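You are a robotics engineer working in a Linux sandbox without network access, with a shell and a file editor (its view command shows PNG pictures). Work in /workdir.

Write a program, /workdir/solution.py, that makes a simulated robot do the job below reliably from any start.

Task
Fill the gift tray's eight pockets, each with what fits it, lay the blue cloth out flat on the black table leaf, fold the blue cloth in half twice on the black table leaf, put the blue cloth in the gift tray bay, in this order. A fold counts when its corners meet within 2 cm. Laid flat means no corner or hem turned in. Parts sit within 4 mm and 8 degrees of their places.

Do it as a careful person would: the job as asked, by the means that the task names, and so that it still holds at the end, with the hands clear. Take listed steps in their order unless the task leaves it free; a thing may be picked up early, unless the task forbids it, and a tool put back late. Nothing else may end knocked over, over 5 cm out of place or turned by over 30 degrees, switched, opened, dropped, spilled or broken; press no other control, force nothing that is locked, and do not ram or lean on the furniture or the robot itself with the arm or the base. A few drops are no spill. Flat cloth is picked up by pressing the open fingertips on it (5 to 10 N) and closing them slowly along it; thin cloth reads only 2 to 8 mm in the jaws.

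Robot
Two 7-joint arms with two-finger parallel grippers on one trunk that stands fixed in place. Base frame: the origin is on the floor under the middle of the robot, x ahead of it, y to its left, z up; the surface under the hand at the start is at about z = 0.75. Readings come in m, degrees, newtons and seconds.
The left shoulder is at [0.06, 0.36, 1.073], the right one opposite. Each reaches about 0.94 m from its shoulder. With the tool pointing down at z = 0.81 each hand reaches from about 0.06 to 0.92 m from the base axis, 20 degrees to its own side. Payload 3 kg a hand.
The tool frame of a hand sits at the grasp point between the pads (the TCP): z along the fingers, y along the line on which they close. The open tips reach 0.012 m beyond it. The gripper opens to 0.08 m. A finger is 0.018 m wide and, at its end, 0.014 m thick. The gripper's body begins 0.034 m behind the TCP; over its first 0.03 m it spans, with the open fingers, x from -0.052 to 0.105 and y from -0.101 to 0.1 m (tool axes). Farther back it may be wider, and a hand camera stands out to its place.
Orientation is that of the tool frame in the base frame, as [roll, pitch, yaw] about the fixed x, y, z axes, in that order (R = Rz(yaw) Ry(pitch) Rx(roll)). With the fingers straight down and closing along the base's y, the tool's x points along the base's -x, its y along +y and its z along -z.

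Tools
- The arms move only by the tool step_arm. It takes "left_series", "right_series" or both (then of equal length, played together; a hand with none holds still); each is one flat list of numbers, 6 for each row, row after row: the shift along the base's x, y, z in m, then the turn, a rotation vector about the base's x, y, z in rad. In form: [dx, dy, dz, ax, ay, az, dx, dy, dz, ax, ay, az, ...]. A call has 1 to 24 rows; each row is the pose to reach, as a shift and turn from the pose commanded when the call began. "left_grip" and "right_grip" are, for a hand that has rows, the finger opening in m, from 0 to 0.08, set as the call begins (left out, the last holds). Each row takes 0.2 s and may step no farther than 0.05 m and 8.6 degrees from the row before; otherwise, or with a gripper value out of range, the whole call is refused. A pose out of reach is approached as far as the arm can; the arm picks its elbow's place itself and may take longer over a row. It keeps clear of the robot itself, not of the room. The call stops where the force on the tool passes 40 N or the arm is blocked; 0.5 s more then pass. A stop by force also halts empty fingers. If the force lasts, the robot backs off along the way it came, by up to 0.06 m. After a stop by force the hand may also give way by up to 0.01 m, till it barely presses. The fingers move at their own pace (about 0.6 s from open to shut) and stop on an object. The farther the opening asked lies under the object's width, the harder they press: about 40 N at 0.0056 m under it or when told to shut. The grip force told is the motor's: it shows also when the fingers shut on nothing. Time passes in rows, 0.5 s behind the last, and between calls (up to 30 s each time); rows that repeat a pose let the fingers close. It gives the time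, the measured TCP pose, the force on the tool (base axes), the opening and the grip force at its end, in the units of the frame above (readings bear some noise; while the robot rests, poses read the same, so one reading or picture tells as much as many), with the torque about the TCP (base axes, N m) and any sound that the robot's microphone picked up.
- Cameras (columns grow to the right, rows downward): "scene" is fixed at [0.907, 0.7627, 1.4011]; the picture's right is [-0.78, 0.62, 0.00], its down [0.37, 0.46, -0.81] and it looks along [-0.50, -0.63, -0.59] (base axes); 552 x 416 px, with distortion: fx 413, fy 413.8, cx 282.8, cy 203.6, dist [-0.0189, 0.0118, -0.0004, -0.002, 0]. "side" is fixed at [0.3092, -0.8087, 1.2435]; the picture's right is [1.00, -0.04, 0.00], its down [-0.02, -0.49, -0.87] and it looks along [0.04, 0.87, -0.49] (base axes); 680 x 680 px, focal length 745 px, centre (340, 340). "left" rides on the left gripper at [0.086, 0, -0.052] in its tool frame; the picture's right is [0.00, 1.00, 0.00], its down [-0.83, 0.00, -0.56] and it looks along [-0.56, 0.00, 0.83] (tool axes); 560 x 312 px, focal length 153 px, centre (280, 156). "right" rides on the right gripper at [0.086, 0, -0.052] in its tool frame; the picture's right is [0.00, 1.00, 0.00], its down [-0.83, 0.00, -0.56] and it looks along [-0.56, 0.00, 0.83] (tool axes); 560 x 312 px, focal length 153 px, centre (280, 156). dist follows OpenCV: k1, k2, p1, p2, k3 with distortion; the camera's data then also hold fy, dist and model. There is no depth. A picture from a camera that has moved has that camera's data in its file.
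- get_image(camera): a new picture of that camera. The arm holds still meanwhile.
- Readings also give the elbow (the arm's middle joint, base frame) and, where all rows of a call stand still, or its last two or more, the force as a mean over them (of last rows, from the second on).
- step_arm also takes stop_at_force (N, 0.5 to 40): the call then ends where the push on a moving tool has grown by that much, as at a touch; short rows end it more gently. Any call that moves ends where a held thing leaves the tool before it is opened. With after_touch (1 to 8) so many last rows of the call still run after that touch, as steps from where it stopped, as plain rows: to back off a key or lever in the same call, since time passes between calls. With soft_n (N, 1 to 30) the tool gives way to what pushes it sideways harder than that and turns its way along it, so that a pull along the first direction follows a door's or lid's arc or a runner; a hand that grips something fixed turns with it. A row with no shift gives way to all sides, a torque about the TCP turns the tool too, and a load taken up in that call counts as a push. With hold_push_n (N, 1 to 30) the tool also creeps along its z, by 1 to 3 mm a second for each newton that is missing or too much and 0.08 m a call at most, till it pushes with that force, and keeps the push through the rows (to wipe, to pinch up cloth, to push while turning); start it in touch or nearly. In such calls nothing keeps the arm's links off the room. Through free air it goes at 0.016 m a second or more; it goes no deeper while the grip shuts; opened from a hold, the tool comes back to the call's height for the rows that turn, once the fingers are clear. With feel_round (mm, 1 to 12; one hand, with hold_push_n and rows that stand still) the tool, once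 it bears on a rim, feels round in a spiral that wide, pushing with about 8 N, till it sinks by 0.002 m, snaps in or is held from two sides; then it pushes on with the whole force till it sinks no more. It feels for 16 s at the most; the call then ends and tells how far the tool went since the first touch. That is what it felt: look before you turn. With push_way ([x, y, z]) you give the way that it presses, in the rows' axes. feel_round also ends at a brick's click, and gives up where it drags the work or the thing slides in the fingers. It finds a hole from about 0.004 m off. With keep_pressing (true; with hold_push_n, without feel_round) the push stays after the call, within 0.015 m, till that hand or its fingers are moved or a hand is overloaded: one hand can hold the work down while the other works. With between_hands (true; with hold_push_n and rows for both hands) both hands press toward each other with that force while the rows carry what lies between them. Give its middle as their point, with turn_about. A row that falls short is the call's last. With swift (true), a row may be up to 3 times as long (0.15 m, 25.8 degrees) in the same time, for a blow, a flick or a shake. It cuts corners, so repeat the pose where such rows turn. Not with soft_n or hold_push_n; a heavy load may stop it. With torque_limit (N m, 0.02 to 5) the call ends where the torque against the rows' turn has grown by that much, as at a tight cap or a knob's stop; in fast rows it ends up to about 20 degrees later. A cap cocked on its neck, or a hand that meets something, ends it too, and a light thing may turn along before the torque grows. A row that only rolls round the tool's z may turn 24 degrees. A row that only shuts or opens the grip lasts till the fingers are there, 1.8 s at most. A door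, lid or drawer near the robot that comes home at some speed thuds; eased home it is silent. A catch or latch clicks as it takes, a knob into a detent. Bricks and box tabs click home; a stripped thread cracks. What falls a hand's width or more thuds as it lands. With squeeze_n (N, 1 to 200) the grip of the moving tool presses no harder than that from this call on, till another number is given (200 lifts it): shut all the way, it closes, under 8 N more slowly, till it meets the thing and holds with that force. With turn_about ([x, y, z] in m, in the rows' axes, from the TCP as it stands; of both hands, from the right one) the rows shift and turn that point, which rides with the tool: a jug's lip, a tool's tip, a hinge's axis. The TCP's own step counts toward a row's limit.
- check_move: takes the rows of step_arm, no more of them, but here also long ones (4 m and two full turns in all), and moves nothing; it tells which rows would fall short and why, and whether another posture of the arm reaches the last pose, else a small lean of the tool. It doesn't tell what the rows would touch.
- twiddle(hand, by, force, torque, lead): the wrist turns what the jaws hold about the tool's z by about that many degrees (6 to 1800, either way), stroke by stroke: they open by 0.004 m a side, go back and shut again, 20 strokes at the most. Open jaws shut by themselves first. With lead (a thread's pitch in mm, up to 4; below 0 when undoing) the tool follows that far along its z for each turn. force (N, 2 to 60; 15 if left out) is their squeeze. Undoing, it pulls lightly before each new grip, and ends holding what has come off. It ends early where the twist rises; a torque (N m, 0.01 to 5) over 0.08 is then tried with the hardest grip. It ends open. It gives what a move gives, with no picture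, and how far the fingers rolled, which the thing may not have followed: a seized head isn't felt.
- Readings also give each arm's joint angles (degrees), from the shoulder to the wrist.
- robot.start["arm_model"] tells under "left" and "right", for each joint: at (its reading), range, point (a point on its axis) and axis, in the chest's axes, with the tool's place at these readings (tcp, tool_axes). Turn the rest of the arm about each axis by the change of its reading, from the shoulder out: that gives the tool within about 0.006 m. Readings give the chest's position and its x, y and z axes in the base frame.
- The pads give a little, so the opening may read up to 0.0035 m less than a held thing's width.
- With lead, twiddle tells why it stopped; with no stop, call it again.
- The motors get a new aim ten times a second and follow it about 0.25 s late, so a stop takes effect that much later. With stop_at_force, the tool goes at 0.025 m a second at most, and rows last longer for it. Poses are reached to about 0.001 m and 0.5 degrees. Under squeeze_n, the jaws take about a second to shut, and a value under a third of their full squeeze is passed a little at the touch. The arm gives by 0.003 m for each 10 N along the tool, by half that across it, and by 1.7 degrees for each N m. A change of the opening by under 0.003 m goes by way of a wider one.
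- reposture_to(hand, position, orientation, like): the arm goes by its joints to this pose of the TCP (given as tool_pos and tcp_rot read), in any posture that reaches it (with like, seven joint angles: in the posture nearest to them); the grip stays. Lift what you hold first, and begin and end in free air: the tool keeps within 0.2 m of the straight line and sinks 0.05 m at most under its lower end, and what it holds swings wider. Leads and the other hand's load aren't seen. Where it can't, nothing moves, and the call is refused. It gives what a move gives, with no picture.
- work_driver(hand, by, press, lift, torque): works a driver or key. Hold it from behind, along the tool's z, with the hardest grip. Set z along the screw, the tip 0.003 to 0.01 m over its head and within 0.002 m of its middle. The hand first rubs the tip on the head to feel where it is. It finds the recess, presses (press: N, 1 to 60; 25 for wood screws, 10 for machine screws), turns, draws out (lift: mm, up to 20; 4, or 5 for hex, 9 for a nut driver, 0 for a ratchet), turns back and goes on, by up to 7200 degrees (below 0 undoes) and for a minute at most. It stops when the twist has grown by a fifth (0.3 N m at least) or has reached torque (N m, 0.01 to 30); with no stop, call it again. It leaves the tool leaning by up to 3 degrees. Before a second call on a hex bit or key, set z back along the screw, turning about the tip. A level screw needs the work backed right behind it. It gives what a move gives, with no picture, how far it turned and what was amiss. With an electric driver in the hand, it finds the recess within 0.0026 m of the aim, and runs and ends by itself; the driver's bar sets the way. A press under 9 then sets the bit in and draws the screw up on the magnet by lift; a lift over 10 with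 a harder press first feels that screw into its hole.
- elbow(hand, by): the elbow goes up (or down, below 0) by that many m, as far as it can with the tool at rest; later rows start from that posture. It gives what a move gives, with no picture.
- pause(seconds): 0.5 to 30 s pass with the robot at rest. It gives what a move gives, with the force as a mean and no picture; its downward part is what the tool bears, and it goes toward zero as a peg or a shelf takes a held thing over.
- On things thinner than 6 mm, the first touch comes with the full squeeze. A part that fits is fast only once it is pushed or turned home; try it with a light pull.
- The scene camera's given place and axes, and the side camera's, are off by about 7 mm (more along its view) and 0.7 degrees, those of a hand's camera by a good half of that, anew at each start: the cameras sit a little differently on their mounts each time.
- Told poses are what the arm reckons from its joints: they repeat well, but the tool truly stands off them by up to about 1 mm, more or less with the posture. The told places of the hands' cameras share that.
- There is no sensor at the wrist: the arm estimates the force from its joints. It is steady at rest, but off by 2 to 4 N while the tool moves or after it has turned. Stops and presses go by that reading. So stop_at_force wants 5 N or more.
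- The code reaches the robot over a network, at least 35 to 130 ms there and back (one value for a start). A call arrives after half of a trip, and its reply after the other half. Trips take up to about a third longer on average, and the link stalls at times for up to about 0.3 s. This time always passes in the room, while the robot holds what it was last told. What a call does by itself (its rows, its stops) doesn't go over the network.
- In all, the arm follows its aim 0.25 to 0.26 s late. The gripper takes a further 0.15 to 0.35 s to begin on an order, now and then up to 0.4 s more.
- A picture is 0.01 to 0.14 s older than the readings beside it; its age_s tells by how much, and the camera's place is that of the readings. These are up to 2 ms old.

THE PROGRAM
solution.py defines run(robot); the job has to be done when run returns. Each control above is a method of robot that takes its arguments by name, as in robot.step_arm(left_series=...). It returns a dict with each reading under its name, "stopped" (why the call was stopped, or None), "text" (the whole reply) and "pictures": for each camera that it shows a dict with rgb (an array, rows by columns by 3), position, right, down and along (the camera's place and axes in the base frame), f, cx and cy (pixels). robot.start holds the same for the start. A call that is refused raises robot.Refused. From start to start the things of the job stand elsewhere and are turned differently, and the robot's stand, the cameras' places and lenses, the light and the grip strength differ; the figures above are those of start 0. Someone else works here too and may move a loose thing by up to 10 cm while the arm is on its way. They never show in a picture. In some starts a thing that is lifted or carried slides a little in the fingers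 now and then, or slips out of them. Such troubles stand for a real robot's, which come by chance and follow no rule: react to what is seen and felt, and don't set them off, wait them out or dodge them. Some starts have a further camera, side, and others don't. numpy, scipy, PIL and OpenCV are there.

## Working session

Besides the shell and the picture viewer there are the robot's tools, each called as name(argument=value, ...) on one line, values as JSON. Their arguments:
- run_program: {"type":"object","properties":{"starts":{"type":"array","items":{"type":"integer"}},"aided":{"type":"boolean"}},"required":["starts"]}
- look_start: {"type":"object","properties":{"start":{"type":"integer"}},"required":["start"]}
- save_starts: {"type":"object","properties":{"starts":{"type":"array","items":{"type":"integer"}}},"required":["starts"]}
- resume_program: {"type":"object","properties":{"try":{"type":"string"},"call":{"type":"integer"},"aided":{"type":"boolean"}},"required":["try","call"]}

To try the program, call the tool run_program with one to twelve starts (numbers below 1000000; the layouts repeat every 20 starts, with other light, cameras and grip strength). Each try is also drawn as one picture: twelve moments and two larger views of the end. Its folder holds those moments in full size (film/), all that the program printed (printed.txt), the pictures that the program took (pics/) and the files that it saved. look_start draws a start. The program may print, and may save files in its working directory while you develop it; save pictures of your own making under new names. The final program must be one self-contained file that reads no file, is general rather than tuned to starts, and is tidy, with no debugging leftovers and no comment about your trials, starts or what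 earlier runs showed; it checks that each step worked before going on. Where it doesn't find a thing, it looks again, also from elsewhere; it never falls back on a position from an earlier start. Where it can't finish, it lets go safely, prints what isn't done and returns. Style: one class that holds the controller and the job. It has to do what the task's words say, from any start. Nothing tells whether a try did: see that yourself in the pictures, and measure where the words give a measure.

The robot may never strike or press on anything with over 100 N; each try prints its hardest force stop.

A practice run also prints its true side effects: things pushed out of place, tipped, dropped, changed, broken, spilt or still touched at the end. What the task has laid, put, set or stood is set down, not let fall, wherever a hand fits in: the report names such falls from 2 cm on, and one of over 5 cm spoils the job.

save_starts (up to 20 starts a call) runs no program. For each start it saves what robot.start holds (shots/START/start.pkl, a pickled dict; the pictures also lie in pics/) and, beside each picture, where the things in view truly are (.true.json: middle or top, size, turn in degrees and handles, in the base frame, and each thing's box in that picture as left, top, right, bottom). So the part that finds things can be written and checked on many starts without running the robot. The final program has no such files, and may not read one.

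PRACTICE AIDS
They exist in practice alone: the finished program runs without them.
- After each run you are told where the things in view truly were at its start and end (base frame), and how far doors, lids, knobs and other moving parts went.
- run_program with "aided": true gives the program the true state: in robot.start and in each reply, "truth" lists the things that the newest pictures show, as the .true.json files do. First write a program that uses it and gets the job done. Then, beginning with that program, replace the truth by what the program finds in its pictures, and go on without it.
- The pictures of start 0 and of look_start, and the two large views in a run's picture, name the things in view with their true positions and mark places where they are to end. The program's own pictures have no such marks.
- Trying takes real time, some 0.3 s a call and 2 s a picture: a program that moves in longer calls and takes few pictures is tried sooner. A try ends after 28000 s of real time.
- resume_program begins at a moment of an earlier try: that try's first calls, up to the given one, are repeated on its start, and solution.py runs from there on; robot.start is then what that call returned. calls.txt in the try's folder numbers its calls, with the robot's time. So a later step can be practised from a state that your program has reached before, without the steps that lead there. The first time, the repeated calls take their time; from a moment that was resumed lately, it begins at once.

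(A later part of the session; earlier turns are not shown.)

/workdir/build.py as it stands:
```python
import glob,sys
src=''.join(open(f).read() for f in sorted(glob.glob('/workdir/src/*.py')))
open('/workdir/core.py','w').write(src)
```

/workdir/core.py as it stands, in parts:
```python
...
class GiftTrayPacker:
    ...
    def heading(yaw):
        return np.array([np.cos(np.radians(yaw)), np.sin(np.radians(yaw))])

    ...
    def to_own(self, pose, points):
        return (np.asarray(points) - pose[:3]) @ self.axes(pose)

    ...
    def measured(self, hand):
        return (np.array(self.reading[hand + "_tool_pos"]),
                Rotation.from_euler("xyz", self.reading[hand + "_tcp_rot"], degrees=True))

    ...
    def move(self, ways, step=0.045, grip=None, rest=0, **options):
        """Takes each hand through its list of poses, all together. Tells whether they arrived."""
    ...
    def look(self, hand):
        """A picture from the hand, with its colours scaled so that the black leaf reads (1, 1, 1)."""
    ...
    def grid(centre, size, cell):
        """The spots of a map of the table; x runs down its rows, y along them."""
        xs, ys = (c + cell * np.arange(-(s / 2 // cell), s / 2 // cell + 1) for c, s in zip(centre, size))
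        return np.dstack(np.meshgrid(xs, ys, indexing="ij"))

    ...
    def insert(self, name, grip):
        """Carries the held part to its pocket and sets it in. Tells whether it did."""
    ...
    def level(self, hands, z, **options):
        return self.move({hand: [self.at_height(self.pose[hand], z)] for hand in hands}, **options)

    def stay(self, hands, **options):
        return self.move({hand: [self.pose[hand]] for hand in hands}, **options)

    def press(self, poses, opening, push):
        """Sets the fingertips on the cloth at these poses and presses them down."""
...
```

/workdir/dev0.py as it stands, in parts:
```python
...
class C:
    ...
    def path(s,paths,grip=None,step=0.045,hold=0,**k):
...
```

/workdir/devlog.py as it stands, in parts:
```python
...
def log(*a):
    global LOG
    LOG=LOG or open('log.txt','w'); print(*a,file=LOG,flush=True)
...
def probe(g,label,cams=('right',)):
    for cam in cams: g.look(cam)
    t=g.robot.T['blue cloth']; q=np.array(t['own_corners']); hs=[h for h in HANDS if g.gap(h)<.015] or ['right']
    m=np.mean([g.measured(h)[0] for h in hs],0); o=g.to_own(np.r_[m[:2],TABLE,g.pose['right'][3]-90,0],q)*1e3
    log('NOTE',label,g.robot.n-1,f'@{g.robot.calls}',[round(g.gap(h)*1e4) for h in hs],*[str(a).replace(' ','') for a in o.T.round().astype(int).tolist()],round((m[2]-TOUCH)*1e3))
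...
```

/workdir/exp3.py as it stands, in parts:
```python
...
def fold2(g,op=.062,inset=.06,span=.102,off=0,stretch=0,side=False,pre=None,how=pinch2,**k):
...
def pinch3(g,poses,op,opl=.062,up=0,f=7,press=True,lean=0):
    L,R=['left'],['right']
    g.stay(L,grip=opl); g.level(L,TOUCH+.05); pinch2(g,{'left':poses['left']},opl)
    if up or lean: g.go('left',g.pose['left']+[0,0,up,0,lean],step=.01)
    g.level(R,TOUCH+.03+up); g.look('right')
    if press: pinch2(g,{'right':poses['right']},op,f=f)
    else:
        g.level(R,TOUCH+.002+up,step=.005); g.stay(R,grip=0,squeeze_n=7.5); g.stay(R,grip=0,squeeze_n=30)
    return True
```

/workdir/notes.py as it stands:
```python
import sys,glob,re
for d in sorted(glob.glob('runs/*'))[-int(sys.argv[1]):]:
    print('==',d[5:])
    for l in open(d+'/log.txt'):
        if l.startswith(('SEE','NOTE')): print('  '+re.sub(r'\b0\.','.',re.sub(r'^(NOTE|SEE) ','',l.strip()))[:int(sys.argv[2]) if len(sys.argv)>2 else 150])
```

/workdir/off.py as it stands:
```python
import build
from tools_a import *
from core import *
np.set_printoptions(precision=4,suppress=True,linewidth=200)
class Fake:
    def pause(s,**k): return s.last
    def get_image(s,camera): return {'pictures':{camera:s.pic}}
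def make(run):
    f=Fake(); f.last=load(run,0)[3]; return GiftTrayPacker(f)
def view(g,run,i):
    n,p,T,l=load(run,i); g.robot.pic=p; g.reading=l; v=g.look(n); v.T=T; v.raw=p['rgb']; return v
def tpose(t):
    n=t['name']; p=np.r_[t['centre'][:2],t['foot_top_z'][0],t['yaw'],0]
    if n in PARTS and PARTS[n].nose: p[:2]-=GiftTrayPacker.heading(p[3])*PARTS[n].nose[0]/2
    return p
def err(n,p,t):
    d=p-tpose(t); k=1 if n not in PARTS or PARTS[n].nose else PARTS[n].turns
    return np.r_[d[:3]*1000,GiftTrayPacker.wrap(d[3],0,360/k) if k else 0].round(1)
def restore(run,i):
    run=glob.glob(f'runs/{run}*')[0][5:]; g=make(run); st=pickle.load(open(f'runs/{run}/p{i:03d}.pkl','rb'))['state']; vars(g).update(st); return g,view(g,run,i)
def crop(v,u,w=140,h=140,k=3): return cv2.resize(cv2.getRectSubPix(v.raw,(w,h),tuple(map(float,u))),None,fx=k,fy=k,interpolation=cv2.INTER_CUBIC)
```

```bash
cd /workdir && python3 - <<'E'
s=open('exp3.py').read()
s=s.replace("g.level(R,TOUCH+.03+up); g.look('right')","g.level(R,TOUCH+.03+up); probe(g,'ridge')")
open('exp3.py','w').write(s)
E
cat > tmp/queue.txt <<'E'
063_start93 c=fold2(g,op=.062,how=pinch3,press=False)
063_start93 c=fold2(g,op=.062,how=pinch3,press=False,opl=.078)
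E
```

```text
(no output)
```

resume_program(try="063_start93", call=325, aided=true)

```text
start 93: the program ran to its end; ended at 613 s after 36 calls; force stops 0; side effects: none; picture: runs/084_start93/film.png
truly, at the start (base frame, m): gift tray middle [0.389, -0.384, 0.758], turned 1.0 degrees; cleaner bottle middle [0.463, 0.269, 0.763], turned 117.0 degrees; mini driver middle [0.296, 0.027, 0.758], turned -112.0 degrees; lens brush middle [0.401, 0.373, 0.759], turned 124.0 degrees; gel pot middle [0.299, -0.118, 0.761], turned 81.0 degrees; pad pot middle [0.316, 0.337, 0.76], turned -139.0 degrees; screw vial middle [0.495, 0.407, 0.763], turned -118.0 degrees; hook box middle [0.543, 0.061, 0.759], turned -176.0 degrees; wax cube middle [0.585, 0.358, 0.761], turned -19.0 degrees; blue cloth middle [0.467, -0.064, 0.764], its own corners [[0.42, 0.026, 0.758], [0.46, -0.061, 0.752], [0.563, -0.162, 0.751], [0.494, 0.028, 0.755]], 36% lying open; black table leaf top [0.418, 0.0, 0.75], turned -90.0 degrees; gift tray bay top [0.388, -0.325, 0.753], turned 1.0 degrees; box near end wall middle [0.646, 0.166, 0.806], turned to 3.0 degrees (shut 0.0, open 90.0); corner tab middle [0.654, 0.212, 0.805], turned to 0.0 degrees (shut 0.0, open 90.0); box near end wall middle [0.645, 0.164, 0.803], turned to 0.0 degrees (shut 0.0, open 90.0); corner tab middle [0.653, 0.21, 0.803], turned to 0.0 degrees (shut 0.0, open 90.0)
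truly, at the end (base frame, m): gift tray middle [0.389, -0.385, 0.758], turned 2.0 degrees; cleaner bottle middle [0.356, -0.46, 0.767], turned 2.0 degrees; mini driver middle [0.349, -0.423, 0.762], turned -179.0 degrees; lens brush middle [0.441, -0.42, 0.763], turned 1.0 degrees; gel pot middle [0.454, -0.464, 0.765], turned 158.0 degrees; pad pot middle [0.416, -0.499, 0.764], turned -153.0 degrees; screw vial middle [0.461, -0.504, 0.767], turned -130.0 degrees; hook box middle [0.329, -0.503, 0.763], turned -179.0 degrees; wax cube middle [0.374, -0.502, 0.765], turned 2.0 degrees; blue cloth middle [0.422, -0.051, 0.753], its own corners [[0.345, -0.094, 0.751], [0.363, -0.106, 0.751], [0.375, -0.116, 0.753], [0.372, -0.112, 0.753]], 27% lying open; black table leaf top [0.418, 0.0, 0.75], turned -90.0 degrees; gift tray bay top [0.388, -0.326, 0.753], turned 2.0 degrees; left temple arm middle [0.65, -0.159, 0.779], turned to -0.0 degrees (shut 85.0, open 0.0); corner tab middle [0.641, 0.119, 0.807], turned to 5.0 degrees (shut 0.0, open 90.0); corner tab middle [0.641, 0.117, 0.804], turned to 0.0 degrees (shut 0.0, open 90.0); box near end wall middle [0.645, 0.164, 0.803], turned to 0.0 degrees (shut 0.0, open 90.0)
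truly, parts that move: box near end wall turns from 0 (shut) to 90 (open) degrees: 3 at the start, 3 to 3 on the way, 3 at the end; corner tab turns from 0 (shut) to 90 (open) degrees: 0 at the start, 0 to 5 on the way, 5 at the end; box near end wall turns from 0 (shut) to 90 (open) degrees: 0 at the start, 0 to 0 on the way, 0 at the end; corner tab turns from 0 (shut) to 90 (open) degrees: 0 at the start, 0 to 0 on the way, 0 at the end; left temple arm turns from 85 (shut) to 0 (open) degrees: -0 at the start, -0 to -0 on the way, -0 at the end; box near end wall turns from 0 (shut) to 90 (open) degrees: 0 at the start, 0 to 0 on the way, 0 at the end; right temple arm turns from 88 (shut) to 0 (open) degrees: 0 at the start, 0 to 0 on the way, 0 at the end
```

```bash
cd /workdir && python3 notes.py 1 && cat hz.py hp.py | head -30 && python3 hp.py 2 084:1,2,3,4
```

```text
== 084_start93
  063_start93 c=fold2(g,op=.062,how=pinch3,press=False)
  0 STRIP @4 .51 .5 [127,252] .97 z14 s [-60,-63,-62,-59] t [127,119,-124,-119] z [1,1,1,1]
  gaps [.0031]
  ridge 1 @15 [28] [-120,-112,118,115] [-83,-87,-87,-87] [1,1,1,1] 2
  pinched 2 @19 [28, 28] [-118,-100,99,98] [-35,-48,-58,-55] [1,1,1,1] 2
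  hang 3 @22 [28, 28] [-5,-5,9,7] [-36,-53,-64,-59] [30,56,54,53] 149
  landed 4 @26 [26, 28] [-114,-96,-85,-88] [-43,-55,-66,-62] [1,2,4,3] 7
  6 ? @36 .27 .27 [136,141] .89 z17 s [-19,-1,11,8] t [13,1,-9,-5] z [1,1,3,3] MAX 37
import sys; sys.path.insert(0,'/workdir')
from off import *
ims=[]
for a in sys.argv[2:]:
    r,ids=a.split(':')
    for i in map(int,ids.split(',')):
        g,v=restore(r,i); im=cv2.resize(v.raw[110:270,170:390],None,fx=2,fy=2,interpolation=cv2.INTER_CUBIC); im=np.clip(im*1.4,0,255).astype(np.uint8); cv2.putText(im,f'{r[-2:]}:{i} {v.hand}',(3,15),0,.5,(255,255,0)); ims.append(im)
grid(ims,int(sys.argv[1]))
import sys; sys.path.insert(0,'/workdir')
from off import *
ims=[]
for a in sys.argv[2:]:
    r,ids=a.split(':')
    for i in map(int,ids.split(',')):
        g,v=restore(r,i); im=np.ascontiguousarray(v.raw[:280,30:530]); cv2.putText(im,f'{r[-2:]}:{i} {v.hand}',(3,15),0,.5,(255,255,0)); ims.append(cv2.resize(im,None,fx=.9,fy=.9,interpolation=cv2.INTER_AREA))
grid(ims,int(sys.argv[1]))
```

View /workdir/tmp/a.png

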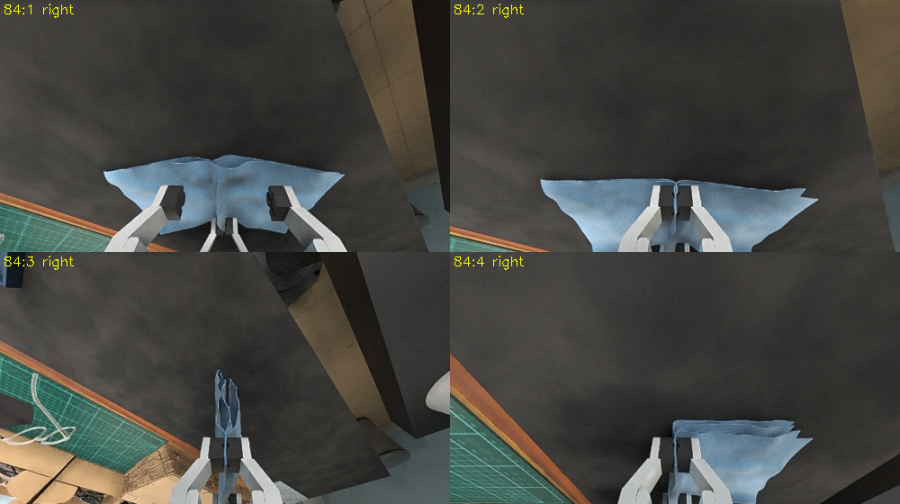

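```bash
cd /workdir && cat >> exp3.py <<'E'
def pinch4(g,poses,op,f=7,d=.006,along=0,across=0,n=5,upto=.03):
    assert g.press(poses,op,f); probe(g,'pressed')
    b=poses['right'][3]; v=np.r_[along*g.heading(b-90)+across*g.heading(b),0,0,0]; s=1
    for o in np.arange(op-d,upto,-d):
        g.move({h:[g.pose[h]+s*v*k/n for k in range(1,n+1)] for h in poses},hold_push_n=f,grip=o,squeeze_n=200); s=-s
        g.look('right'); q=np.array(g.robot.T['blue cloth']['own_corners']); o_=g.to_own(np.r_[g.measured('right')[0],b-90,0],q)*1e3
        log('NOTE',round(g.gap('right')*1e3),(np.abs(o_[:,0])+(op-g.gap('right'))*500).round(1),o_[:,1].round())
    g.stay(poses,rest=1,hold_push_n=f,grip=0,squeeze_n=7.5)
    g.stay(poses,rest=1,hold_push_n=4,grip=0,squeeze_n=30)
    return True
E
cat > tmp/queue.txt <<'E'
063_start93 c=fold2(g,op=.062,how=pinch4,upto=.01)
063_start93 c=fold2(g,op=.062,how=pinch4,along=.02,upto=.01)
E
```

```text
(no output)
```

resume_program(try="063_start93", call=325, aided=true)

```text
start 93: the program ran to its end; ended at 623 s after 48 calls; force stops 0; side effects: none; picture: runs/085_start93/film.png
truly, at the start (base frame, m): gift tray middle [0.389, -0.384, 0.758], turned 1.0 degrees; cleaner bottle middle [0.463, 0.269, 0.763], turned 117.0 degrees; mini driver middle [0.296, 0.027, 0.758], turned -112.0 degrees; lens brush middle [0.401, 0.373, 0.759], turned 124.0 degrees; gel pot middle [0.299, -0.118, 0.761], turned 81.0 degrees; pad pot middle [0.316, 0.337, 0.76], turned -139.0 degrees; screw vial middle [0.495, 0.407, 0.763], turned -118.0 degrees; hook box middle [0.543, 0.061, 0.759], turned -176.0 degrees; wax cube middle [0.585, 0.358, 0.761], turned -19.0 degrees; blue cloth middle [0.467, -0.064, 0.764],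 its own corners [[0.42, 0.026, 0.758], [0.46, -0.061, 0.752], [0.563, -0.162, 0.751], [0.494, 0.028, 0.755]], 36% lying open; black table leaf top [0.418, 0.0, 0.75], turned -90.0 degrees; gift tray bay top [0.388, -0.325, 0.753], turned 1.0 degrees; box near end wall middle [0.646, 0.166, 0.806], turned to 3.0 degrees (shut 0.0, open 90.0); corner tab middle [0.654, 0.212, 0.805], turned to 0.0 degrees (shut 0.0, open 90.0); box near end wall middle [0.645, 0.164, 0.803], turned to 0.0 degrees (shut 0.0, open 90.0); corner tab middle [0.653, 0.21, 0.803], turned to 0.0 degrees (shut 0.0, open 90.0)
truly, at the end (base frame, m): gift tray middle [0.389, -0.385, 0.758], turned 2.0 degrees; cleaner bottle middle [0.356, -0.46, 0.767], turned 2.0 degrees; mini driver middle [0.349, -0.423, 0.762], turned -179.0 degrees; lens brush middle [0.441, -0.42, 0.763], turned 1.0 degrees; gel pot middle [0.454, -0.464, 0.765], turned 158.0 degrees; pad pot middle [0.416, -0.499, 0.764], turned -153.0 degrees; screw vial middle [0.461, -0.504, 0.767], turned -130.0 degrees; hook box middle [0.329, -0.503, 0.763], turned -179.0 degrees; wax cube middle [0.374, -0.502, 0.765], turned 2.0 degrees; blue cloth middle [0.42, -0.051, 0.753], its own corners [[0.348, -0.103, 0.751], [0.361, -0.107, 0.752], [0.371, -0.115, 0.753], [0.371, -0.11, 0.753]], 28% lying open; black table leaf top [0.418, 0.0, 0.75], turned -90.0 degrees; gift tray bay top [0.388, -0.326, 0.753], turned 2.0 degrees; left temple arm middle [0.65, -0.159, 0.779], turned to -0.0 degrees (shut 85.0, open 0.0); corner tab middle [0.641, 0.119, 0.807], turned to 5.0 degrees (shut 0.0, open 90.0); corner tab middle [0.641, 0.117, 0.804], turned to 0.0 degrees (shut 0.0, open 90.0); box near end wall middle [0.645, 0.164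, 0.803], turned to 0.0 degrees (shut 0.0, open 90.0)
truly, parts that move: box near end wall turns from 0 (shut) to 90 (open) degrees: 3 at the start, 3 to 3 on the way, 3 at the end; corner tab turns from 0 (shut) to 90 (open) degrees: 0 at the start, 0 to 5 on the way, 5 at the end; box near end wall turns from 0 (shut) to 90 (open) degrees: 0 at the start, 0 to 0 on the way, 0 at the end; corner tab turns from 0 (shut) to 90 (open) degrees: 0 at the start, 0 to 0 on the way, 0 at the end; left temple arm turns from 85 (shut) to 0 (open) degrees: -0 at the start, -0 to -0 on the way, -0 at the end; box near end wall turns from 0 (shut) to 90 (open) degrees: 0 at the start, 0 to 0 on the way, 0 at the end; right temple arm turns from 88 (shut) to 0 (open) degrees: 0 at the start, 0 to 0 on the way, 0 at the end
```

resume_program(try="063_start93", call=325, aided=true)

```text
start 93: the program ran to its end; ended at 619 s after 47 calls; force stops 0; side effects: none; picture: runs/086_start93/film.png
truly, at the start (base frame, m): gift tray middle [0.389, -0.384, 0.758], turned 1.0 degrees; cleaner bottle middle [0.463, 0.269, 0.763], turned 117.0 degrees; mini driver middle [0.296, 0.027, 0.758], turned -112.0 degrees; lens brush middle [0.401, 0.373, 0.759], turned 124.0 degrees; gel pot middle [0.299, -0.118, 0.761], turned 81.0 degrees; pad pot middle [0.316, 0.337, 0.76], turned -139.0 degrees; screw vial middle [0.495, 0.407, 0.763], turned -118.0 degrees; hook box middle [0.543, 0.061, 0.759], turned -176.0 degrees; wax cube middle [0.585, 0.358, 0.761], turned -19.0 degrees; blue cloth middle [0.467, -0.064, 0.764], its own corners [[0.42, 0.026, 0.758], [0.46, -0.061, 0.752], [0.563, -0.162, 0.751], [0.494, 0.028, 0.755]], 36% lying open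; black table leaf top [0.418, 0.0, 0.75], turned -90.0 degrees; gift tray bay top [0.388, -0.325, 0.753], turned 1.0 degrees; box near end wall middle [0.646, 0.166, 0.806], turned to 3.0 degrees (shut 0.0, open 90.0); corner tab middle [0.654, 0.212, 0.805], turned to 0.0 degrees (shut 0.0, open 90.0); box near end wall middle [0.645, 0.164, 0.803], turned to 0.0 degrees (shut 0.0, open 90.0); corner tab middle [0.653, 0.21, 0.803], turned to 0.0 degrees (shut 0.0, open 90.0)
truly, at the end (base frame, m): gift tray middle [0.389, -0.385, 0.758], turned 2.0 degrees; cleaner bottle middle [0.356, -0.46, 0.767], turned 2.0 degrees; mini driver middle [0.349, -0.423, 0.762], turned -179.0 degrees; lens brush middle [0.441, -0.42, 0.763], turned 1.0 degrees; gel pot middle [0.454, -0.464, 0.765], turned 158.0 degrees; pad pot middle [0.416, -0.499, 0.764], turned -153.0 degrees; screw vial middle [0.461, -0.504, 0.767], turned -130.0 degrees; hook box middle [0.329, -0.503, 0.763], turned -179.0 degrees; wax cube middle [0.374, -0.502, 0.765], turned 2.0 degrees; blue cloth middle [0.421, -0.052, 0.753], its own corners [[0.352, -0.104, 0.751], [0.362, -0.107, 0.753], [0.37, -0.116, 0.753], [0.365, -0.11, 0.752]], 27% lying open; black table leaf top [0.418, 0.0, 0.75], turned -90.0 degrees; gift tray bay top [0.388, -0.326, 0.753], turned 2.0 degrees; left temple arm middle [0.65, -0.159, 0.779], turned to -0.0 degrees (shut 85.0, open 0.0); corner tab middle [0.641, 0.119, 0.807], turned to 5.0 degrees (shut 0.0, open 90.0); corner tab middle [0.641, 0.117, 0.804], turned to 0.0 degrees (shut 0.0, open 90.0); box near end wall middle [0.645, 0.164, 0.803], turned to 0.0 degrees (shut 0.0, open 90.0)
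truly, parts that move: box near end wall turns from 0 (shut) to 90 (open) degrees: 3 at the start, 3 to 3 on the way, 3 at the end; corner tab turns from 0 (shut) to 90 (open) degrees: 0 at the start, 0 to 5 on the way, 5 at the end; box near end wall turns from 0 (shut) to 90 (open) degrees: 0 at the start, 0 to 0 on the way, 0 at the end; corner tab turns from 0 (shut) to 90 (open) degrees: 0 at the start, 0 to 0 on the way, 0 at the end; left temple arm turns from 85 (shut) to 0 (open) degrees: -0 at the start, -0 to -0 on the way, -0 at the end; box near end wall turns from 0 (shut) to 90 (open) degrees: 0 at the start, 0 to 0 on the way, 0 at the end; right temple arm turns from 88 (shut) to 0 (open) degrees: 0 at the start, 0 to 0 on the way, 0 at the end
```

```bash
cd /workdir && python3 notes.py 2
```

```text
== 085_start93
  063_start93 c=fold2(g,op=.062,how=pinch4,upto=.01)
  0 STRIP @4 .51 .5 [127,252] .97 z14 s [-60,-63,-62,-59] t [127,119,-124,-120] z [1,1,1,1]
  pressed 1 @12 [619] [-127,-118,123,119] [-8,-11,-11,-8] [1,1,1,1] 0
  55 [127.2 118.7 123.8 119.6] [ -8. -11. -12.  -9.]
  50 [126.6 118.8 123.2 120.4] [ -9. -11. -12. -10.]
  43 [128.6 120.9 125.1 120.9] [ -8. -10. -11.  -8.]
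  37 [127.5 118.4 123.7 119.5] [ -8. -11. -11.  -9.]
  31 [127.3 118.8 124.2 120. ] [ -9. -11. -12.  -9.]
  29 [126.7 118.2 124.2 119.3] [ -8.  -9. -11.  -8.]
  19 [127.8 119.3 124.4 120.2] [ -9. -11. -12.  -9.]
  13 [127.8 119.3 124.4 120.2] [ -9. -11. -12.  -9.]
  pinched 10 @31 [26, 29] [-105,-94,94,92] [-53,-56,-62,-60] [1,2,1,1] 1
  hang 11 @34 [26, 29] [-10,-12,7,5] [-35,-41,-64,-55] [40,55,54,53] 148
  landed 12 @38 [26, 29] [-110,-97,-90,-90] [-52,-56,-64,-59] [1,3,3,3] 7
  14 SQUARE @48 .28 .27 [133,135] .94 z18 s [-15,-2,8,8] t [6,2,-6,-1] z [1,2,3,3] MAX 26
== 086_start93
  063_start93 c=fold2(g,op=.062,how=pinch4,along=.02,upto=.01)
  0 STRIP @4 .51 .5 [127,252] .97 z14 s [-59,-62,-62,-59] t [127,119,-124,-120] z [1,1,1,1]
  pressed 1 @11 [619] [-127,-119,123,119] [-7,-10,-10,-7] [1,1,1,1] 0
  55 [126.8 119.  124.1 119.2] [ -8. -10. -11.  -7.]
  49 [128.3 120.6 124.3 120.8] [ -7.  -9. -11.  -8.]
  43 [127.  119.3 123.9 119.7] [ -8. -11. -11.  -9.]
  37 [127.  119.2 123.6 119.4] [ -9. -11. -13. -10.]
  31 [128.5 120.8 125.2 121. ] [ -8. -10. -10.  -7.]
  25 [127.  119.3 124.1 119.9] [ -8. -10. -11.  -9.]
  18 [128.7 119.6 123.4 119.9] [ -8. -11. -11.  -8.]
  14 [128.  119.5 124.4 120.2] [ -8. -10. -12.  -9.]
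  pinched 10 @30 [28, 29] [-104,-93,94,92] [-55,-58,-62,-59] [1,2,1,1] 1
  hang 11 @33 [28, 29] [-2,-10,9,2] [-50,-59,-64,-59] [38,55,54,52] 148
  landed 12 @37 [28, 29] [-106,-96,-89,-94] [-53,-57,-66,-60] [1,3,3,2] 6
  14 SQUARE @47 .27 .27 [134,135] .94 z17 s [-10,0,8,3] t [5,2,-7,-1] z [1,3,3,2] MAX 22
```

```bash
cd /workdir && for d in runs/06[5-9]* runs/07* runs/08[0-2]*; do echo "== $d"; grep -hE "^NOTE (063|pinched|hang)|^SEE.*(STRIP|MAX)" $d/log.txt | sed -E 's/^(NOTE|SEE) //; s/063_start93 //; s/@[0-9]+//; s/ z \[[0-9,]*\]//' | awk '/MAX/{if(m++)next} /STRIP/{sub(/.* s /,"s ")} /MAX/{sub(/.* s /,"s ")} {print}' | cut -c1-90 | tr '\n' '|'; echo; done | cut -c1-420
```

```text
== runs/065_start93

== runs/066_start93

== runs/067_start93

== runs/068_start93
fold2(g,s2=200)|s [-59,-62,-62,-59] t [127,119,-124,-120]|pinched 1  [25, 25] [-111,-94,94,94] [-49,-56,-62,-58] [1,1,1,1] 1|hang 3  [25, 25] [-13,-14,11,6] [-37,-62,-65,-60] [29,56,55,53] 148|s [-19,1,16,4] t [12,-6,-10,4] MAX 41|
== runs/069_start93
fold2(g,s2=8)|s [-59,-62,-62,-59] t [127,119,-124,-120]|pinched 1  [28, 31] [-108,-94,93,93] [-52,-57,-63,-60] [1,1,1,1] 1|hang 3  [28, 30] [-9,-7,9,3] [-33,-48,-63,-58] [29,55,56,53] 149|s [-19,3,11,6] t [13,-4,-9,-2] MAX 37|
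== runs/070_start93
fold2(g,op=.08)|s [-59,-62,-62,-59] t [127,119,-124,-120]|pinched 1  [25, 43] [-96,-82,84,82] [-55,-59,-61,-59] [1,1,1,1] 1|hang 3  [25, 43] [4,-4,10,6] [-65,-69,-63,-60] [52,71,67,66] 148|s [-12,3,6,4] t [-4,-7,3,8] MAX 19|
== runs/071_start93
fold2(g,op=.055,pre=[(.075,.05)])|s [-59,-62,-62,-59] t [127,119,-124,-120]|pinched 3  [25, 32] [-104,-83,82,89] [-45,-55,-58,-52] [1,1,1,1] 1|hang 4  [26, 32] [-4,-8,11,3] [-41,-55,-58,-46] [41,67,67,52] 149|s [-16,5,14,-4] t [6,-5,-7,6] MAX 33|
== runs/072_start93
fold2(g,f=12,s1=14)|s [-59,-62,-62,-59] t [127,119,-124,-120]|pinched 1  [28, 28] [-104,-94,94,93] [-54,-57,-62,-58] [1,2,1,1] 1|hang 2  [28, 28] [-9,-8,16,8] [-46,-46,-63,-60] [41,56,57,56] 150|s [-8,-4,6,6] t [2,1,-4,0] MAX 15|
== runs/073_start93
fold2(g,off=-.004)|s [-59,-62,-62,-59] t [127,119,-124,-120]|pinched 1  [28, 30] [-96,-87,95,92] [-59,-61,-62,-59] [1,1,1,1] 1|hang 2  [28, 30] [-4,-5,14,10] [-67,-67,-66,-60] [53,70,55,54] 148|s [-5,8,2,-6] t [-2,-6,-2,8] MAX 20|
== runs/074_start93
fold2(g,f=20,s1=30)|s [-60,-63,-62,-59] t [127,119,-124,-120]|pinched 1  [26, 28] [-110,-91,94,93] [-49,-57,-62,-59] [1,1,1,1] 1|hang 2  [26, 28] [-4,-3,11,4] [-36,-43,-63,-58] [31,56,56,53] 149|s [-17,2,10,6] t [13,-3,-8,-2] MAX 34|
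== runs/075_start93
fold2(g,f=7,s1=200)|s [-59,-62,-62,-59] t [127,119,-124,-120]|pinched 1  [28, 28] [-111,-95,95,94] [-49,-56,-63,-59] [1,1,1,1] 1|hang 2  [28, 28] [-9,-12,12,5] [-36,-57,-62,-57] [29,54,55,52] 149|s [-18,-1,10,8] t [13,0,-9,-3] MAX 36|
== runs/076_start93
fold2(g,f=14,s1=200,op=.08,s2=200)|s [-59,-62,-62,-59] t [127,119,-124,-120]|pinched 1  [35, 38] [-94,-83,86,81] [-55,-57,-61,-59] [1,2,1,1] 1|hang 2  [28, 38] [-3,-7,13,6] [-51,-57,-63,-59] [52,66,67,66] 149|s [-10,-1,6,4] t [3,-2,-2,2] MAX 17|
== runs/077_start93
c=see(g); c=pull(g,c,1,3); c=diron(g,c,1); c=diron(g,c,3); c=diron(g,c,1); c=square_up(g,c|pinched 9  [25, 29] [-96,-96,91,96] [-51,-52,-53,-48] [1,1,1,1] 1|hang 10  [25, 29] [-2,-9,13,10] [-54,-48,-56,-50] [50,53,55,51] 148|
== runs/078_start93
c=see(g); c=pull(g,c,1,3,f=5,a=.045,b=.041); g.fold_once(c); fold2(g,op=.064)|s [-61,-64,-62,-60] t [126,119,-123,-121]|pinched 3  [28, 49] [-111,-90,99,98] [-49,-59,-58,-56] [1,1,1,1] 2|hang 4  [28, 29] [1,-9,11,8] [-47,-65,-65,-62] [34,65,56,55] 149|s [-19,6,6,6] t [11,-4,-4,-2] MAX 29|
== runs/079_start93
c=see(g); c=pull(g,c,1,3,f=5,a=.045,b=.039); g.fold_once(c); fold2(g,op=.08,f=10,s1=30)|s [-61,-63,-63,-60] t [125,121,-123,-121]|pinched 3  [34, 43] [-90,-84,84,84] [-58,-60,-61,-59] [1,1,1,1] 1|hang 4  [34, 43] [3,-11,12,7] [-50,-60,-62,-60] [50,65,66,65] 148|s [-12,-4,8,7] t [7,1,-5,-3] MAX 23|
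== runs/080_start93
c=fold2(g); c=nudge(g,c); ship(g,c)|s [-59,-62,-62,-59] t [127,119,-124,-120]|pinched 1  [26, 28] [-105,-94,95,93] [-54,-56,-62,-59] [1,2,1,1] 1|hang 2  [26, 28] [-6,-9,11,5] [-36,-55,-66,-61] [30,56,56,54] 149|s [-18,0,12,6] t [13,-2,-10,-3] MAX 38|
== runs/081_start93
c=fold2(g); c=nudge(g,c,pin=.07,over=.002); ship(g,c)|s [-60,-62,-62,-59] t [127,119,-124,-120]|pinched 1  [28, 28] [-104,-91,94,92] [-55,-59,-63,-59] [1,1,1,1] 1|hang 2  [28, 28] [-4,-12,11,8] [-45,-55,-61,-44] [38,54,55,42] 149|s [-10,2,10,-2] t [4,-2,-8,5] MAX 23|
== runs/082_start93
c=fold2(g,op=.06); c=nudge2(g,c,more=-.004); c=nudge2(g,c,more=0); ship(g,c,.01)|s [-60,-62,-62,-59] t [127,119,-124,-120]|pinched 1  [28, 28] [-106,-94,96,93] [-53,-58,-61,-57] [1,1,1,1] 1|hang 2  [28, 28] [-6,-13,13,9] [-52,-63,-66,-60] [38,56,55,53] 148|s [-10,-3,6,6] t [5,1,-4,-1] MAX 18|grep: runs/065_start93/log.txt: No such file or directory
grep: runs/066_start93/log.txt: No such file or directory
grep: runs/067_start93/log.txt: No such file or directory
```

```bash
cd /workdir && cat > hj.py <<'E'
import sys; sys.path.insert(0,'/workdir')
from off import *
ims=[]
for a in sys.argv[2:]:
    r,ids=a.split(':')
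    for i in map(int,ids.split(',')):
        g,v=restore(r,i); im=cv2.resize(v.raw[185:295,200:360],None,fx=2,fy=2,interpolation=cv2.INTER_CUBIC); im=np.clip(im*1.4,0,255).astype(np.uint8); cv2.putText(im,f'{r[-2:]}:{i}',(3,15),0,.5,(255,255,0)); ims.append(im)
grid(ims,int(sys.argv[1]))
E
python3 hj.py 3 085:2,3,4,5,6,8,9,10 086:9
```

```text
(no output)
```

View /workdir/tmp/a.png

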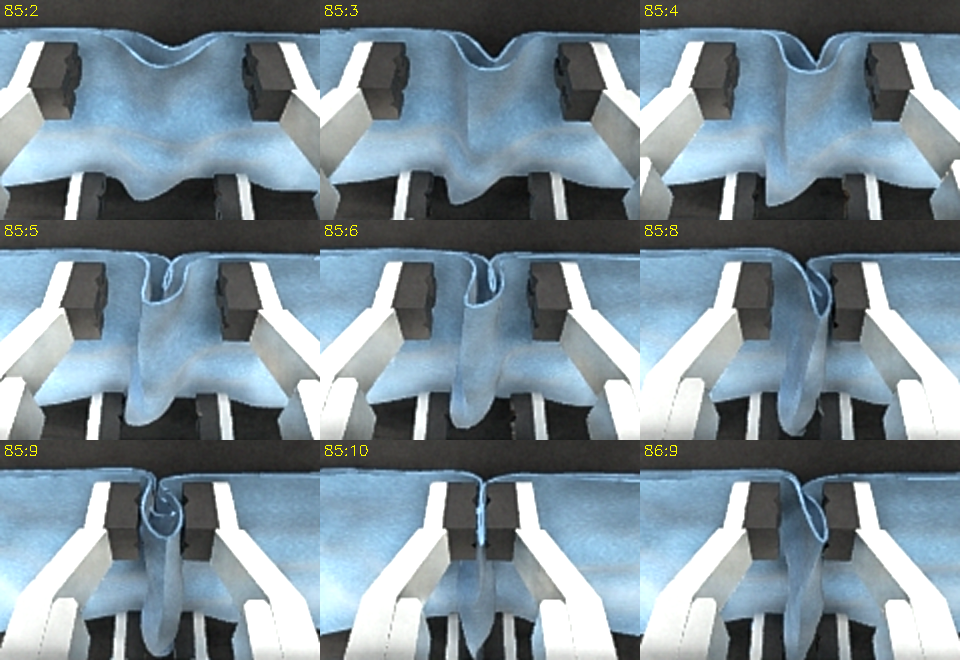

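```bash
cd /workdir && for d in runs/0[3-6]*; do [ -f $d/log.txt ] && grep -hE "take_crease.*span=0\.1[01]" $d/log.txt | sed -E "s/.*span=([0-9.]+).*\}, ([0-9.]+).*-> (\w+).*/\2 \3/" | tr '\n' ' ' | sed "s|^|${d#runs/} |" && grep -hE "^SEE.*MAX" $d/log.txt | head -1 | sed -E 's/.* s (\S+) .*MAX/\1/' | tr '\n' '\n' ; done | cut -c1-110 | head -70
```

```text
045_start57 0.04 False 0.04 True 045_start66 0.04 True 047_start47 0.066 True [3,7,-10,1] 27
047_start61 0.066 False 0.066 True [11,0,-2,-8] 27
047_start77 0.066 True 0.066 True 047_start79 0.066 True [-7,0,1,6] 17
[-7,0,1,6] 17
[-7,0,1,6] 17
[-7,0,1,6] 17
[-7,0,1,6] 17
055_start79 0.066 True [-12,5,4,4] 17
056_start79 0.066 True [-12,2,0,10] 25
059_start79 0.066 True [-11,1,0,8] 21
[-11,1,0,8] 21
061_start80 0.066 True [-18,1,4,13] 40
061_start81 0.066 True [2,7,-9,-2] 19
061_start82 0.066 True 061_start83 0.066 True [-8,0,-1,10] 21
061_start84 0.066 True [-5,15,-5,-6] 22
061_start85 0.066 True [-6,6,3,-4] 14
061_start86 0.066 True [7,6,-5,-6] 21
061_start87 0.066 True [-9,1,2,6] 20
061_start88 0.066 True [-6,-7,3,9] 20
061_start90 0.066 True [6,0,-8,3] 15
061_start91 0.066 True [-2,9,5,-13] 26
063_start93 0.062 True [-19,3,11,7] 37
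063_start94 0.062 True [-8,5,9,-5] 20
063_start95 0.062 True [-9,0,-2,10] 23
063_start96 0.062 True [10,10,-20,-2] 41
063_start97 0.062 True [-9,1,7,2] 21
063_start98 0.062 True [8,-8,0,-2] 36
068_start93 0.062 True [-19,1,16,4] 41
069_start93 0.062 True [-19,3,11,6] 37
```

```bash
cd /workdir && cat > tmp/queue.txt <<'E'
063_start93 c=fold2(g,op=.038,how=pinch4,upto=.012,d=.008)
E
```

```text
(no output)
```

resume_program(try="063_start93", call=325, aided=true)

```text
start 93: the program ran to its end; ended at 608 s after 36 calls; force stops 0; side effects: none; picture: runs/087_start93/film.png
truly, at the start (base frame, m): gift tray middle [0.389, -0.384, 0.758], turned 1.0 degrees; cleaner bottle middle [0.463, 0.269, 0.763], turned 117.0 degrees; mini driver middle [0.296, 0.027, 0.758], turned -112.0 degrees; lens brush middle [0.401, 0.373, 0.759], turned 124.0 degrees; gel pot middle [0.299, -0.118, 0.761], turned 81.0 degrees; pad pot middle [0.316, 0.337, 0.76], turned -139.0 degrees; screw vial middle [0.495, 0.407, 0.763], turned -118.0 degrees; hook box middle [0.543, 0.061, 0.759], turned -176.0 degrees; wax cube middle [0.585, 0.358, 0.761], turned -19.0 degrees; blue cloth middle [0.467, -0.064, 0.764], its own corners [[0.42, 0.026, 0.758], [0.46, -0.061, 0.752], [0.563, -0.162, 0.751], [0.494, 0.028, 0.755]], 36% lying open; black table leaf top [0.418, 0.0, 0.75], turned -90.0 degrees; gift tray bay top [0.388, -0.325, 0.753], turned 1.0 degrees; box near end wall middle [0.646, 0.166, 0.806], turned to 3.0 degrees (shut 0.0, open 90.0); corner tab middle [0.654, 0.212, 0.805], turned to 0.0 degrees (shut 0.0, open 90.0); box near end wall middle [0.645, 0.164, 0.803], turned to 0.0 degrees (shut 0.0, open 90.0); corner tab middle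 [0.653, 0.21, 0.803], turned to 0.0 degrees (shut 0.0, open 90.0)
truly, at the end (base frame, m): gift tray middle [0.389, -0.385, 0.758], turned 2.0 degrees; cleaner bottle middle [0.356, -0.46, 0.767], turned 2.0 degrees; mini driver middle [0.349, -0.423, 0.762], turned -179.0 degrees; lens brush middle [0.441, -0.42, 0.763], turned 1.0 degrees; gel pot middle [0.454, -0.464, 0.765], turned 158.0 degrees; pad pot middle [0.416, -0.499, 0.764], turned -153.0 degrees; screw vial middle [0.461, -0.504, 0.767], turned -130.0 degrees; hook box middle [0.329, -0.503, 0.763], turned -179.0 degrees; wax cube middle [0.374, -0.502, 0.765], turned 2.0 degrees; blue cloth middle [0.402, -0.04, 0.754], its own corners [[0.321, -0.074, 0.751], [0.351, -0.105, 0.752], [0.356, -0.112, 0.753], [0.322, -0.064, 0.751]], 30% lying open; black table leaf top [0.418, 0.0, 0.75], turned -90.0 degrees; gift tray bay top [0.388, -0.326, 0.753], turned 2.0 degrees; left temple arm middle [0.65, -0.159, 0.779], turned to -0.0 degrees (shut 85.0, open 0.0); corner tab middle [0.641, 0.119, 0.807], turned to 5.0 degrees (shut 0.0, open 90.0); corner tab middle [0.641, 0.117, 0.804], turned to 0.0 degrees (shut 0.0, open 90.0); box near end wall middle [0.645, 0.164, 0.803], turned to 0.0 degrees (shut 0.0, open 90.0)
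truly, parts that move: box near end wall turns from 0 (shut) to 90 (open) degrees: 3 at the start, 3 to 3 on the way, 3 at the end; corner tab turns from 0 (shut) to 90 (open) degrees: 0 at the start, 0 to 5 on the way, 5 at the end; box near end wall turns from 0 (shut) to 90 (open) degrees: 0 at the start, 0 to 0 on the way, 0 at the end; corner tab turns from 0 (shut) to 90 (open) degrees: 0 at the start, 0 to 0 on the way, 0 at the end; left temple arm turns from 85 (shut) to 0 (open) degrees: -0 at the start, -0 to -0 on the way, -0 at the end; box near end wall turns from 0 (shut) to 90 (open) degrees: 0 at the start, 0 to 0 on the way, 0 at the end; right temple arm turns from 88 (shut) to 0 (open) degrees: 0 at the start, 0 to 0 on the way, 0 at the end
```

```bash
cd /workdir && python3 notes.py 1 && python3 hj.py 3 087:2,3,4,5,6,7
```

```text
== 087_start93
  063_start93 c=fold2(g,op=.038,how=pinch4,upto=.012,d=.008)
  0 STRIP @4 .51 .5 [127,252] .97 z14 s [-59,-62,-62,-59] t [127,119,-124,-120] z [1,1,1,1]
  pressed 1 @10 [377] [-127,-119,123,120] [-7,-10,-11,-7] [1,1,1,1] 0
  29 [127.5 119.8 123.4 119.9] [ -9. -12. -13.  -9.]
  21 [130.4 119.8 124.5 121. ] [ -6.  -9. -10.  -8.]
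  14 [133.9 119.8 125.7 125. ] [-1. -9. -9. -6.]
  pinched 5 @19 [25, 20] [-122,-106,107,110] [-46,-56,-62,-56] [1,1,1,1] 1
  hang 6 @22 [25, 20] [-4,-4,8,11] [-25,-54,-59,-20] [11,39,40,15] 148
  landed 7 @26 [26, 20] [-137,-111,-106,-135] [-18,-51,-58,-8] [1,2,3,1] 6
  9 ? @36 .3 .29 [143,155] .83 z26 [43,9,59,10] 0:.0 2:1.9 -:.0 -:.2 -:2.0
```

View /workdir/tmp/a.png

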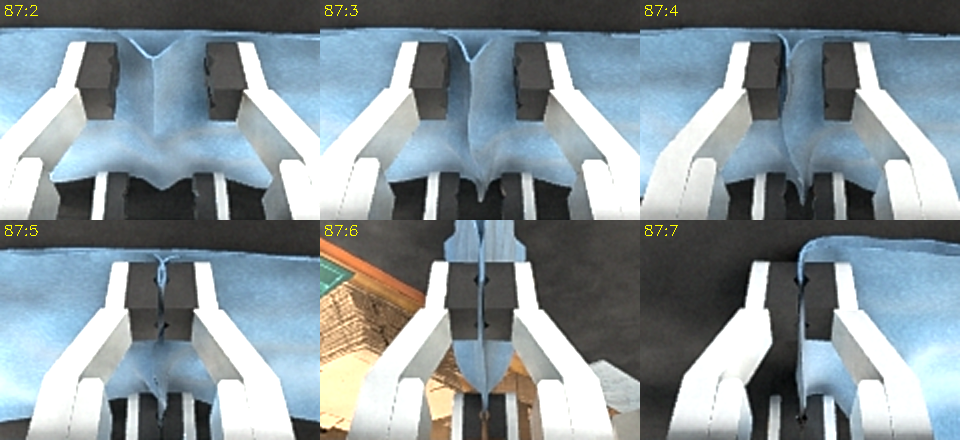

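```bash
cd /workdir && cat >> exp3.py <<'E'
def pinch5(g,poses,op,f=7,mids=(.045,.025),up=.005):
    assert g.press(poses,op,f)
    for o in mids: g.stay(poses,rest=1,hold_push_n=f,grip=o,squeeze_n=200)
    probe(g,'raised')
    g.level(poses,TOUCH+up,step=.003); probe(g,'eased')
    g.stay(poses,grip=0,squeeze_n=7.5); g.stay(poses,grip=0,squeeze_n=30)
    return True
E
cat > tmp/queue.txt <<'E'
063_start93 c=fold2(g,op=.066,how=pinch5)
E
```

```text
(no output)
```

resume_program(try="063_start93", call=325, aided=true)

```text
start 93: the program ran to its end; ended at 606 s after 36 calls; force stops 0; side effects: none; picture: runs/088_start93/film.png
truly, at the start (base frame, m): gift tray middle [0.389, -0.384, 0.758], turned 1.0 degrees; cleaner bottle middle [0.463, 0.269, 0.763], turned 117.0 degrees; mini driver middle [0.296, 0.027, 0.758], turned -112.0 degrees; lens brush middle [0.401, 0.373, 0.759], turned 124.0 degrees; gel pot middle [0.299, -0.118, 0.761], turned 81.0 degrees; pad pot middle [0.316, 0.337, 0.76], turned -139.0 degrees; screw vial middle [0.495, 0.407, 0.763], turned -118.0 degrees; hook box middle [0.543, 0.061, 0.759], turned -176.0 degrees; wax cube middle [0.585, 0.358, 0.761], turned -19.0 degrees; blue cloth middle [0.467, -0.064, 0.764], its own corners [[0.42, 0.026, 0.758], [0.46, -0.061, 0.752], [0.563, -0.162, 0.751], [0.494, 0.028, 0.755]], 36% lying open; black table leaf top [0.418, 0.0, 0.75], turned -90.0 degrees; gift tray bay top [0.388, -0.325, 0.753], turned 1.0 degrees; box near end wall middle [0.646, 0.166, 0.806], turned to 3.0 degrees (shut 0.0, open 90.0); corner tab middle [0.654, 0.212, 0.805], turned to 0.0 degrees (shut 0.0, open 90.0); box near end wall middle [0.645, 0.164, 0.803], turned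 to 0.0 degrees (shut 0.0, open 90.0); corner tab middle [0.653, 0.21, 0.803], turned to 0.0 degrees (shut 0.0, open 90.0)
truly, at the end (base frame, m): gift tray middle [0.389, -0.385, 0.758], turned 2.0 degrees; cleaner bottle middle [0.356, -0.46, 0.767], turned 2.0 degrees; mini driver middle [0.349, -0.423, 0.762], turned -179.0 degrees; lens brush middle [0.441, -0.42, 0.763], turned 1.0 degrees; gel pot middle [0.454, -0.464, 0.765], turned 158.0 degrees; pad pot middle [0.416, -0.499, 0.764], turned -153.0 degrees; screw vial middle [0.461, -0.504, 0.767], turned -130.0 degrees; hook box middle [0.329, -0.503, 0.763], turned -179.0 degrees; wax cube middle [0.374, -0.502, 0.765], turned 2.0 degrees; blue cloth middle [0.426, -0.055, 0.754], its own corners [[0.363, -0.113, 0.751], [0.375, -0.118, 0.753], [0.374, -0.117, 0.751], [0.374, -0.112, 0.751]], 26% lying open; black table leaf top [0.418, 0.0, 0.75], turned -90.0 degrees; gift tray bay top [0.388, -0.326, 0.753], turned 2.0 degrees; left temple arm middle [0.65, -0.159, 0.779], turned to -0.0 degrees (shut 85.0, open 0.0); corner tab middle [0.641, 0.119, 0.807], turned to 5.0 degrees (shut 0.0, open 90.0); corner tab middle [0.641, 0.117, 0.804], turned to 0.0 degrees (shut 0.0, open 90.0); box near end wall middle [0.645, 0.164, 0.803], turned to 0.0 degrees (shut 0.0, open 90.0)
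truly, parts that move: box near end wall turns from 0 (shut) to 90 (open) degrees: 3 at the start, 3 to 3 on the way, 3 at the end; corner tab turns from 0 (shut) to 90 (open) degrees: 0 at the start, 0 to 5 on the way, 5 at the end; box near end wall turns from 0 (shut) to 90 (open) degrees: 0 at the start, 0 to 0 on the way, 0 at the end; corner tab turns from 0 (shut) to 90 (open) degrees: 0 at the start, 0 to 0 on the way, 0 at the end; left temple arm turns from 85 (shut) to 0 (open) degrees: -0 at the start, -0 to -0 on the way, -0 at the end; box near end wall turns from 0 (shut) to 90 (open) degrees: 0 at the start, 0 to 0 on the way, 0 at the end; right temple arm turns from 88 (shut) to 0 (open) degrees: 0 at the start, 0 to 0 on the way, 0 at the end
```

```bash
cd /workdir && python3 notes.py 1 && python3 hj.py 3 088:1,2,3
```

```text
== 088_start93
  063_start93 c=fold2(g,op=.066,how=pinch5)
  0 STRIP @4 .51 .5 [127,252] .97 z14 s [-59,-62,-62,-59] t [127,119,-124,-120] z [1,1,1,1]
  raised 1 @14 [245] [-107,-98,103,99] [-8,-10,-12,-9] [1,1,1,1] 0
  eased 2 @16 [244] [-107,-99,104,100] [-8,-10,-10,-8] [1,1,1,1] 3
  pinched 3 @19 [26, 34] [-97,-83,98,98] [-63,-66,-60,-57] [1,1,1,1] 3
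  hang 4 @22 [26, 34] [-5,-10,10,7] [-62,-68,-64,-58] [47,65,53,50] 147
  landed 5 @26 [26, 34] [-97,-84,-87,-86] [-63,-67,-66,-62] [1,4,1,2] 8
  7 SQUARE @36 .26 .26 [128,132] .97 z19 s [-9,3,2,2] t [2,-3,-2,3] z [1,3,1,1] MAX 13
```

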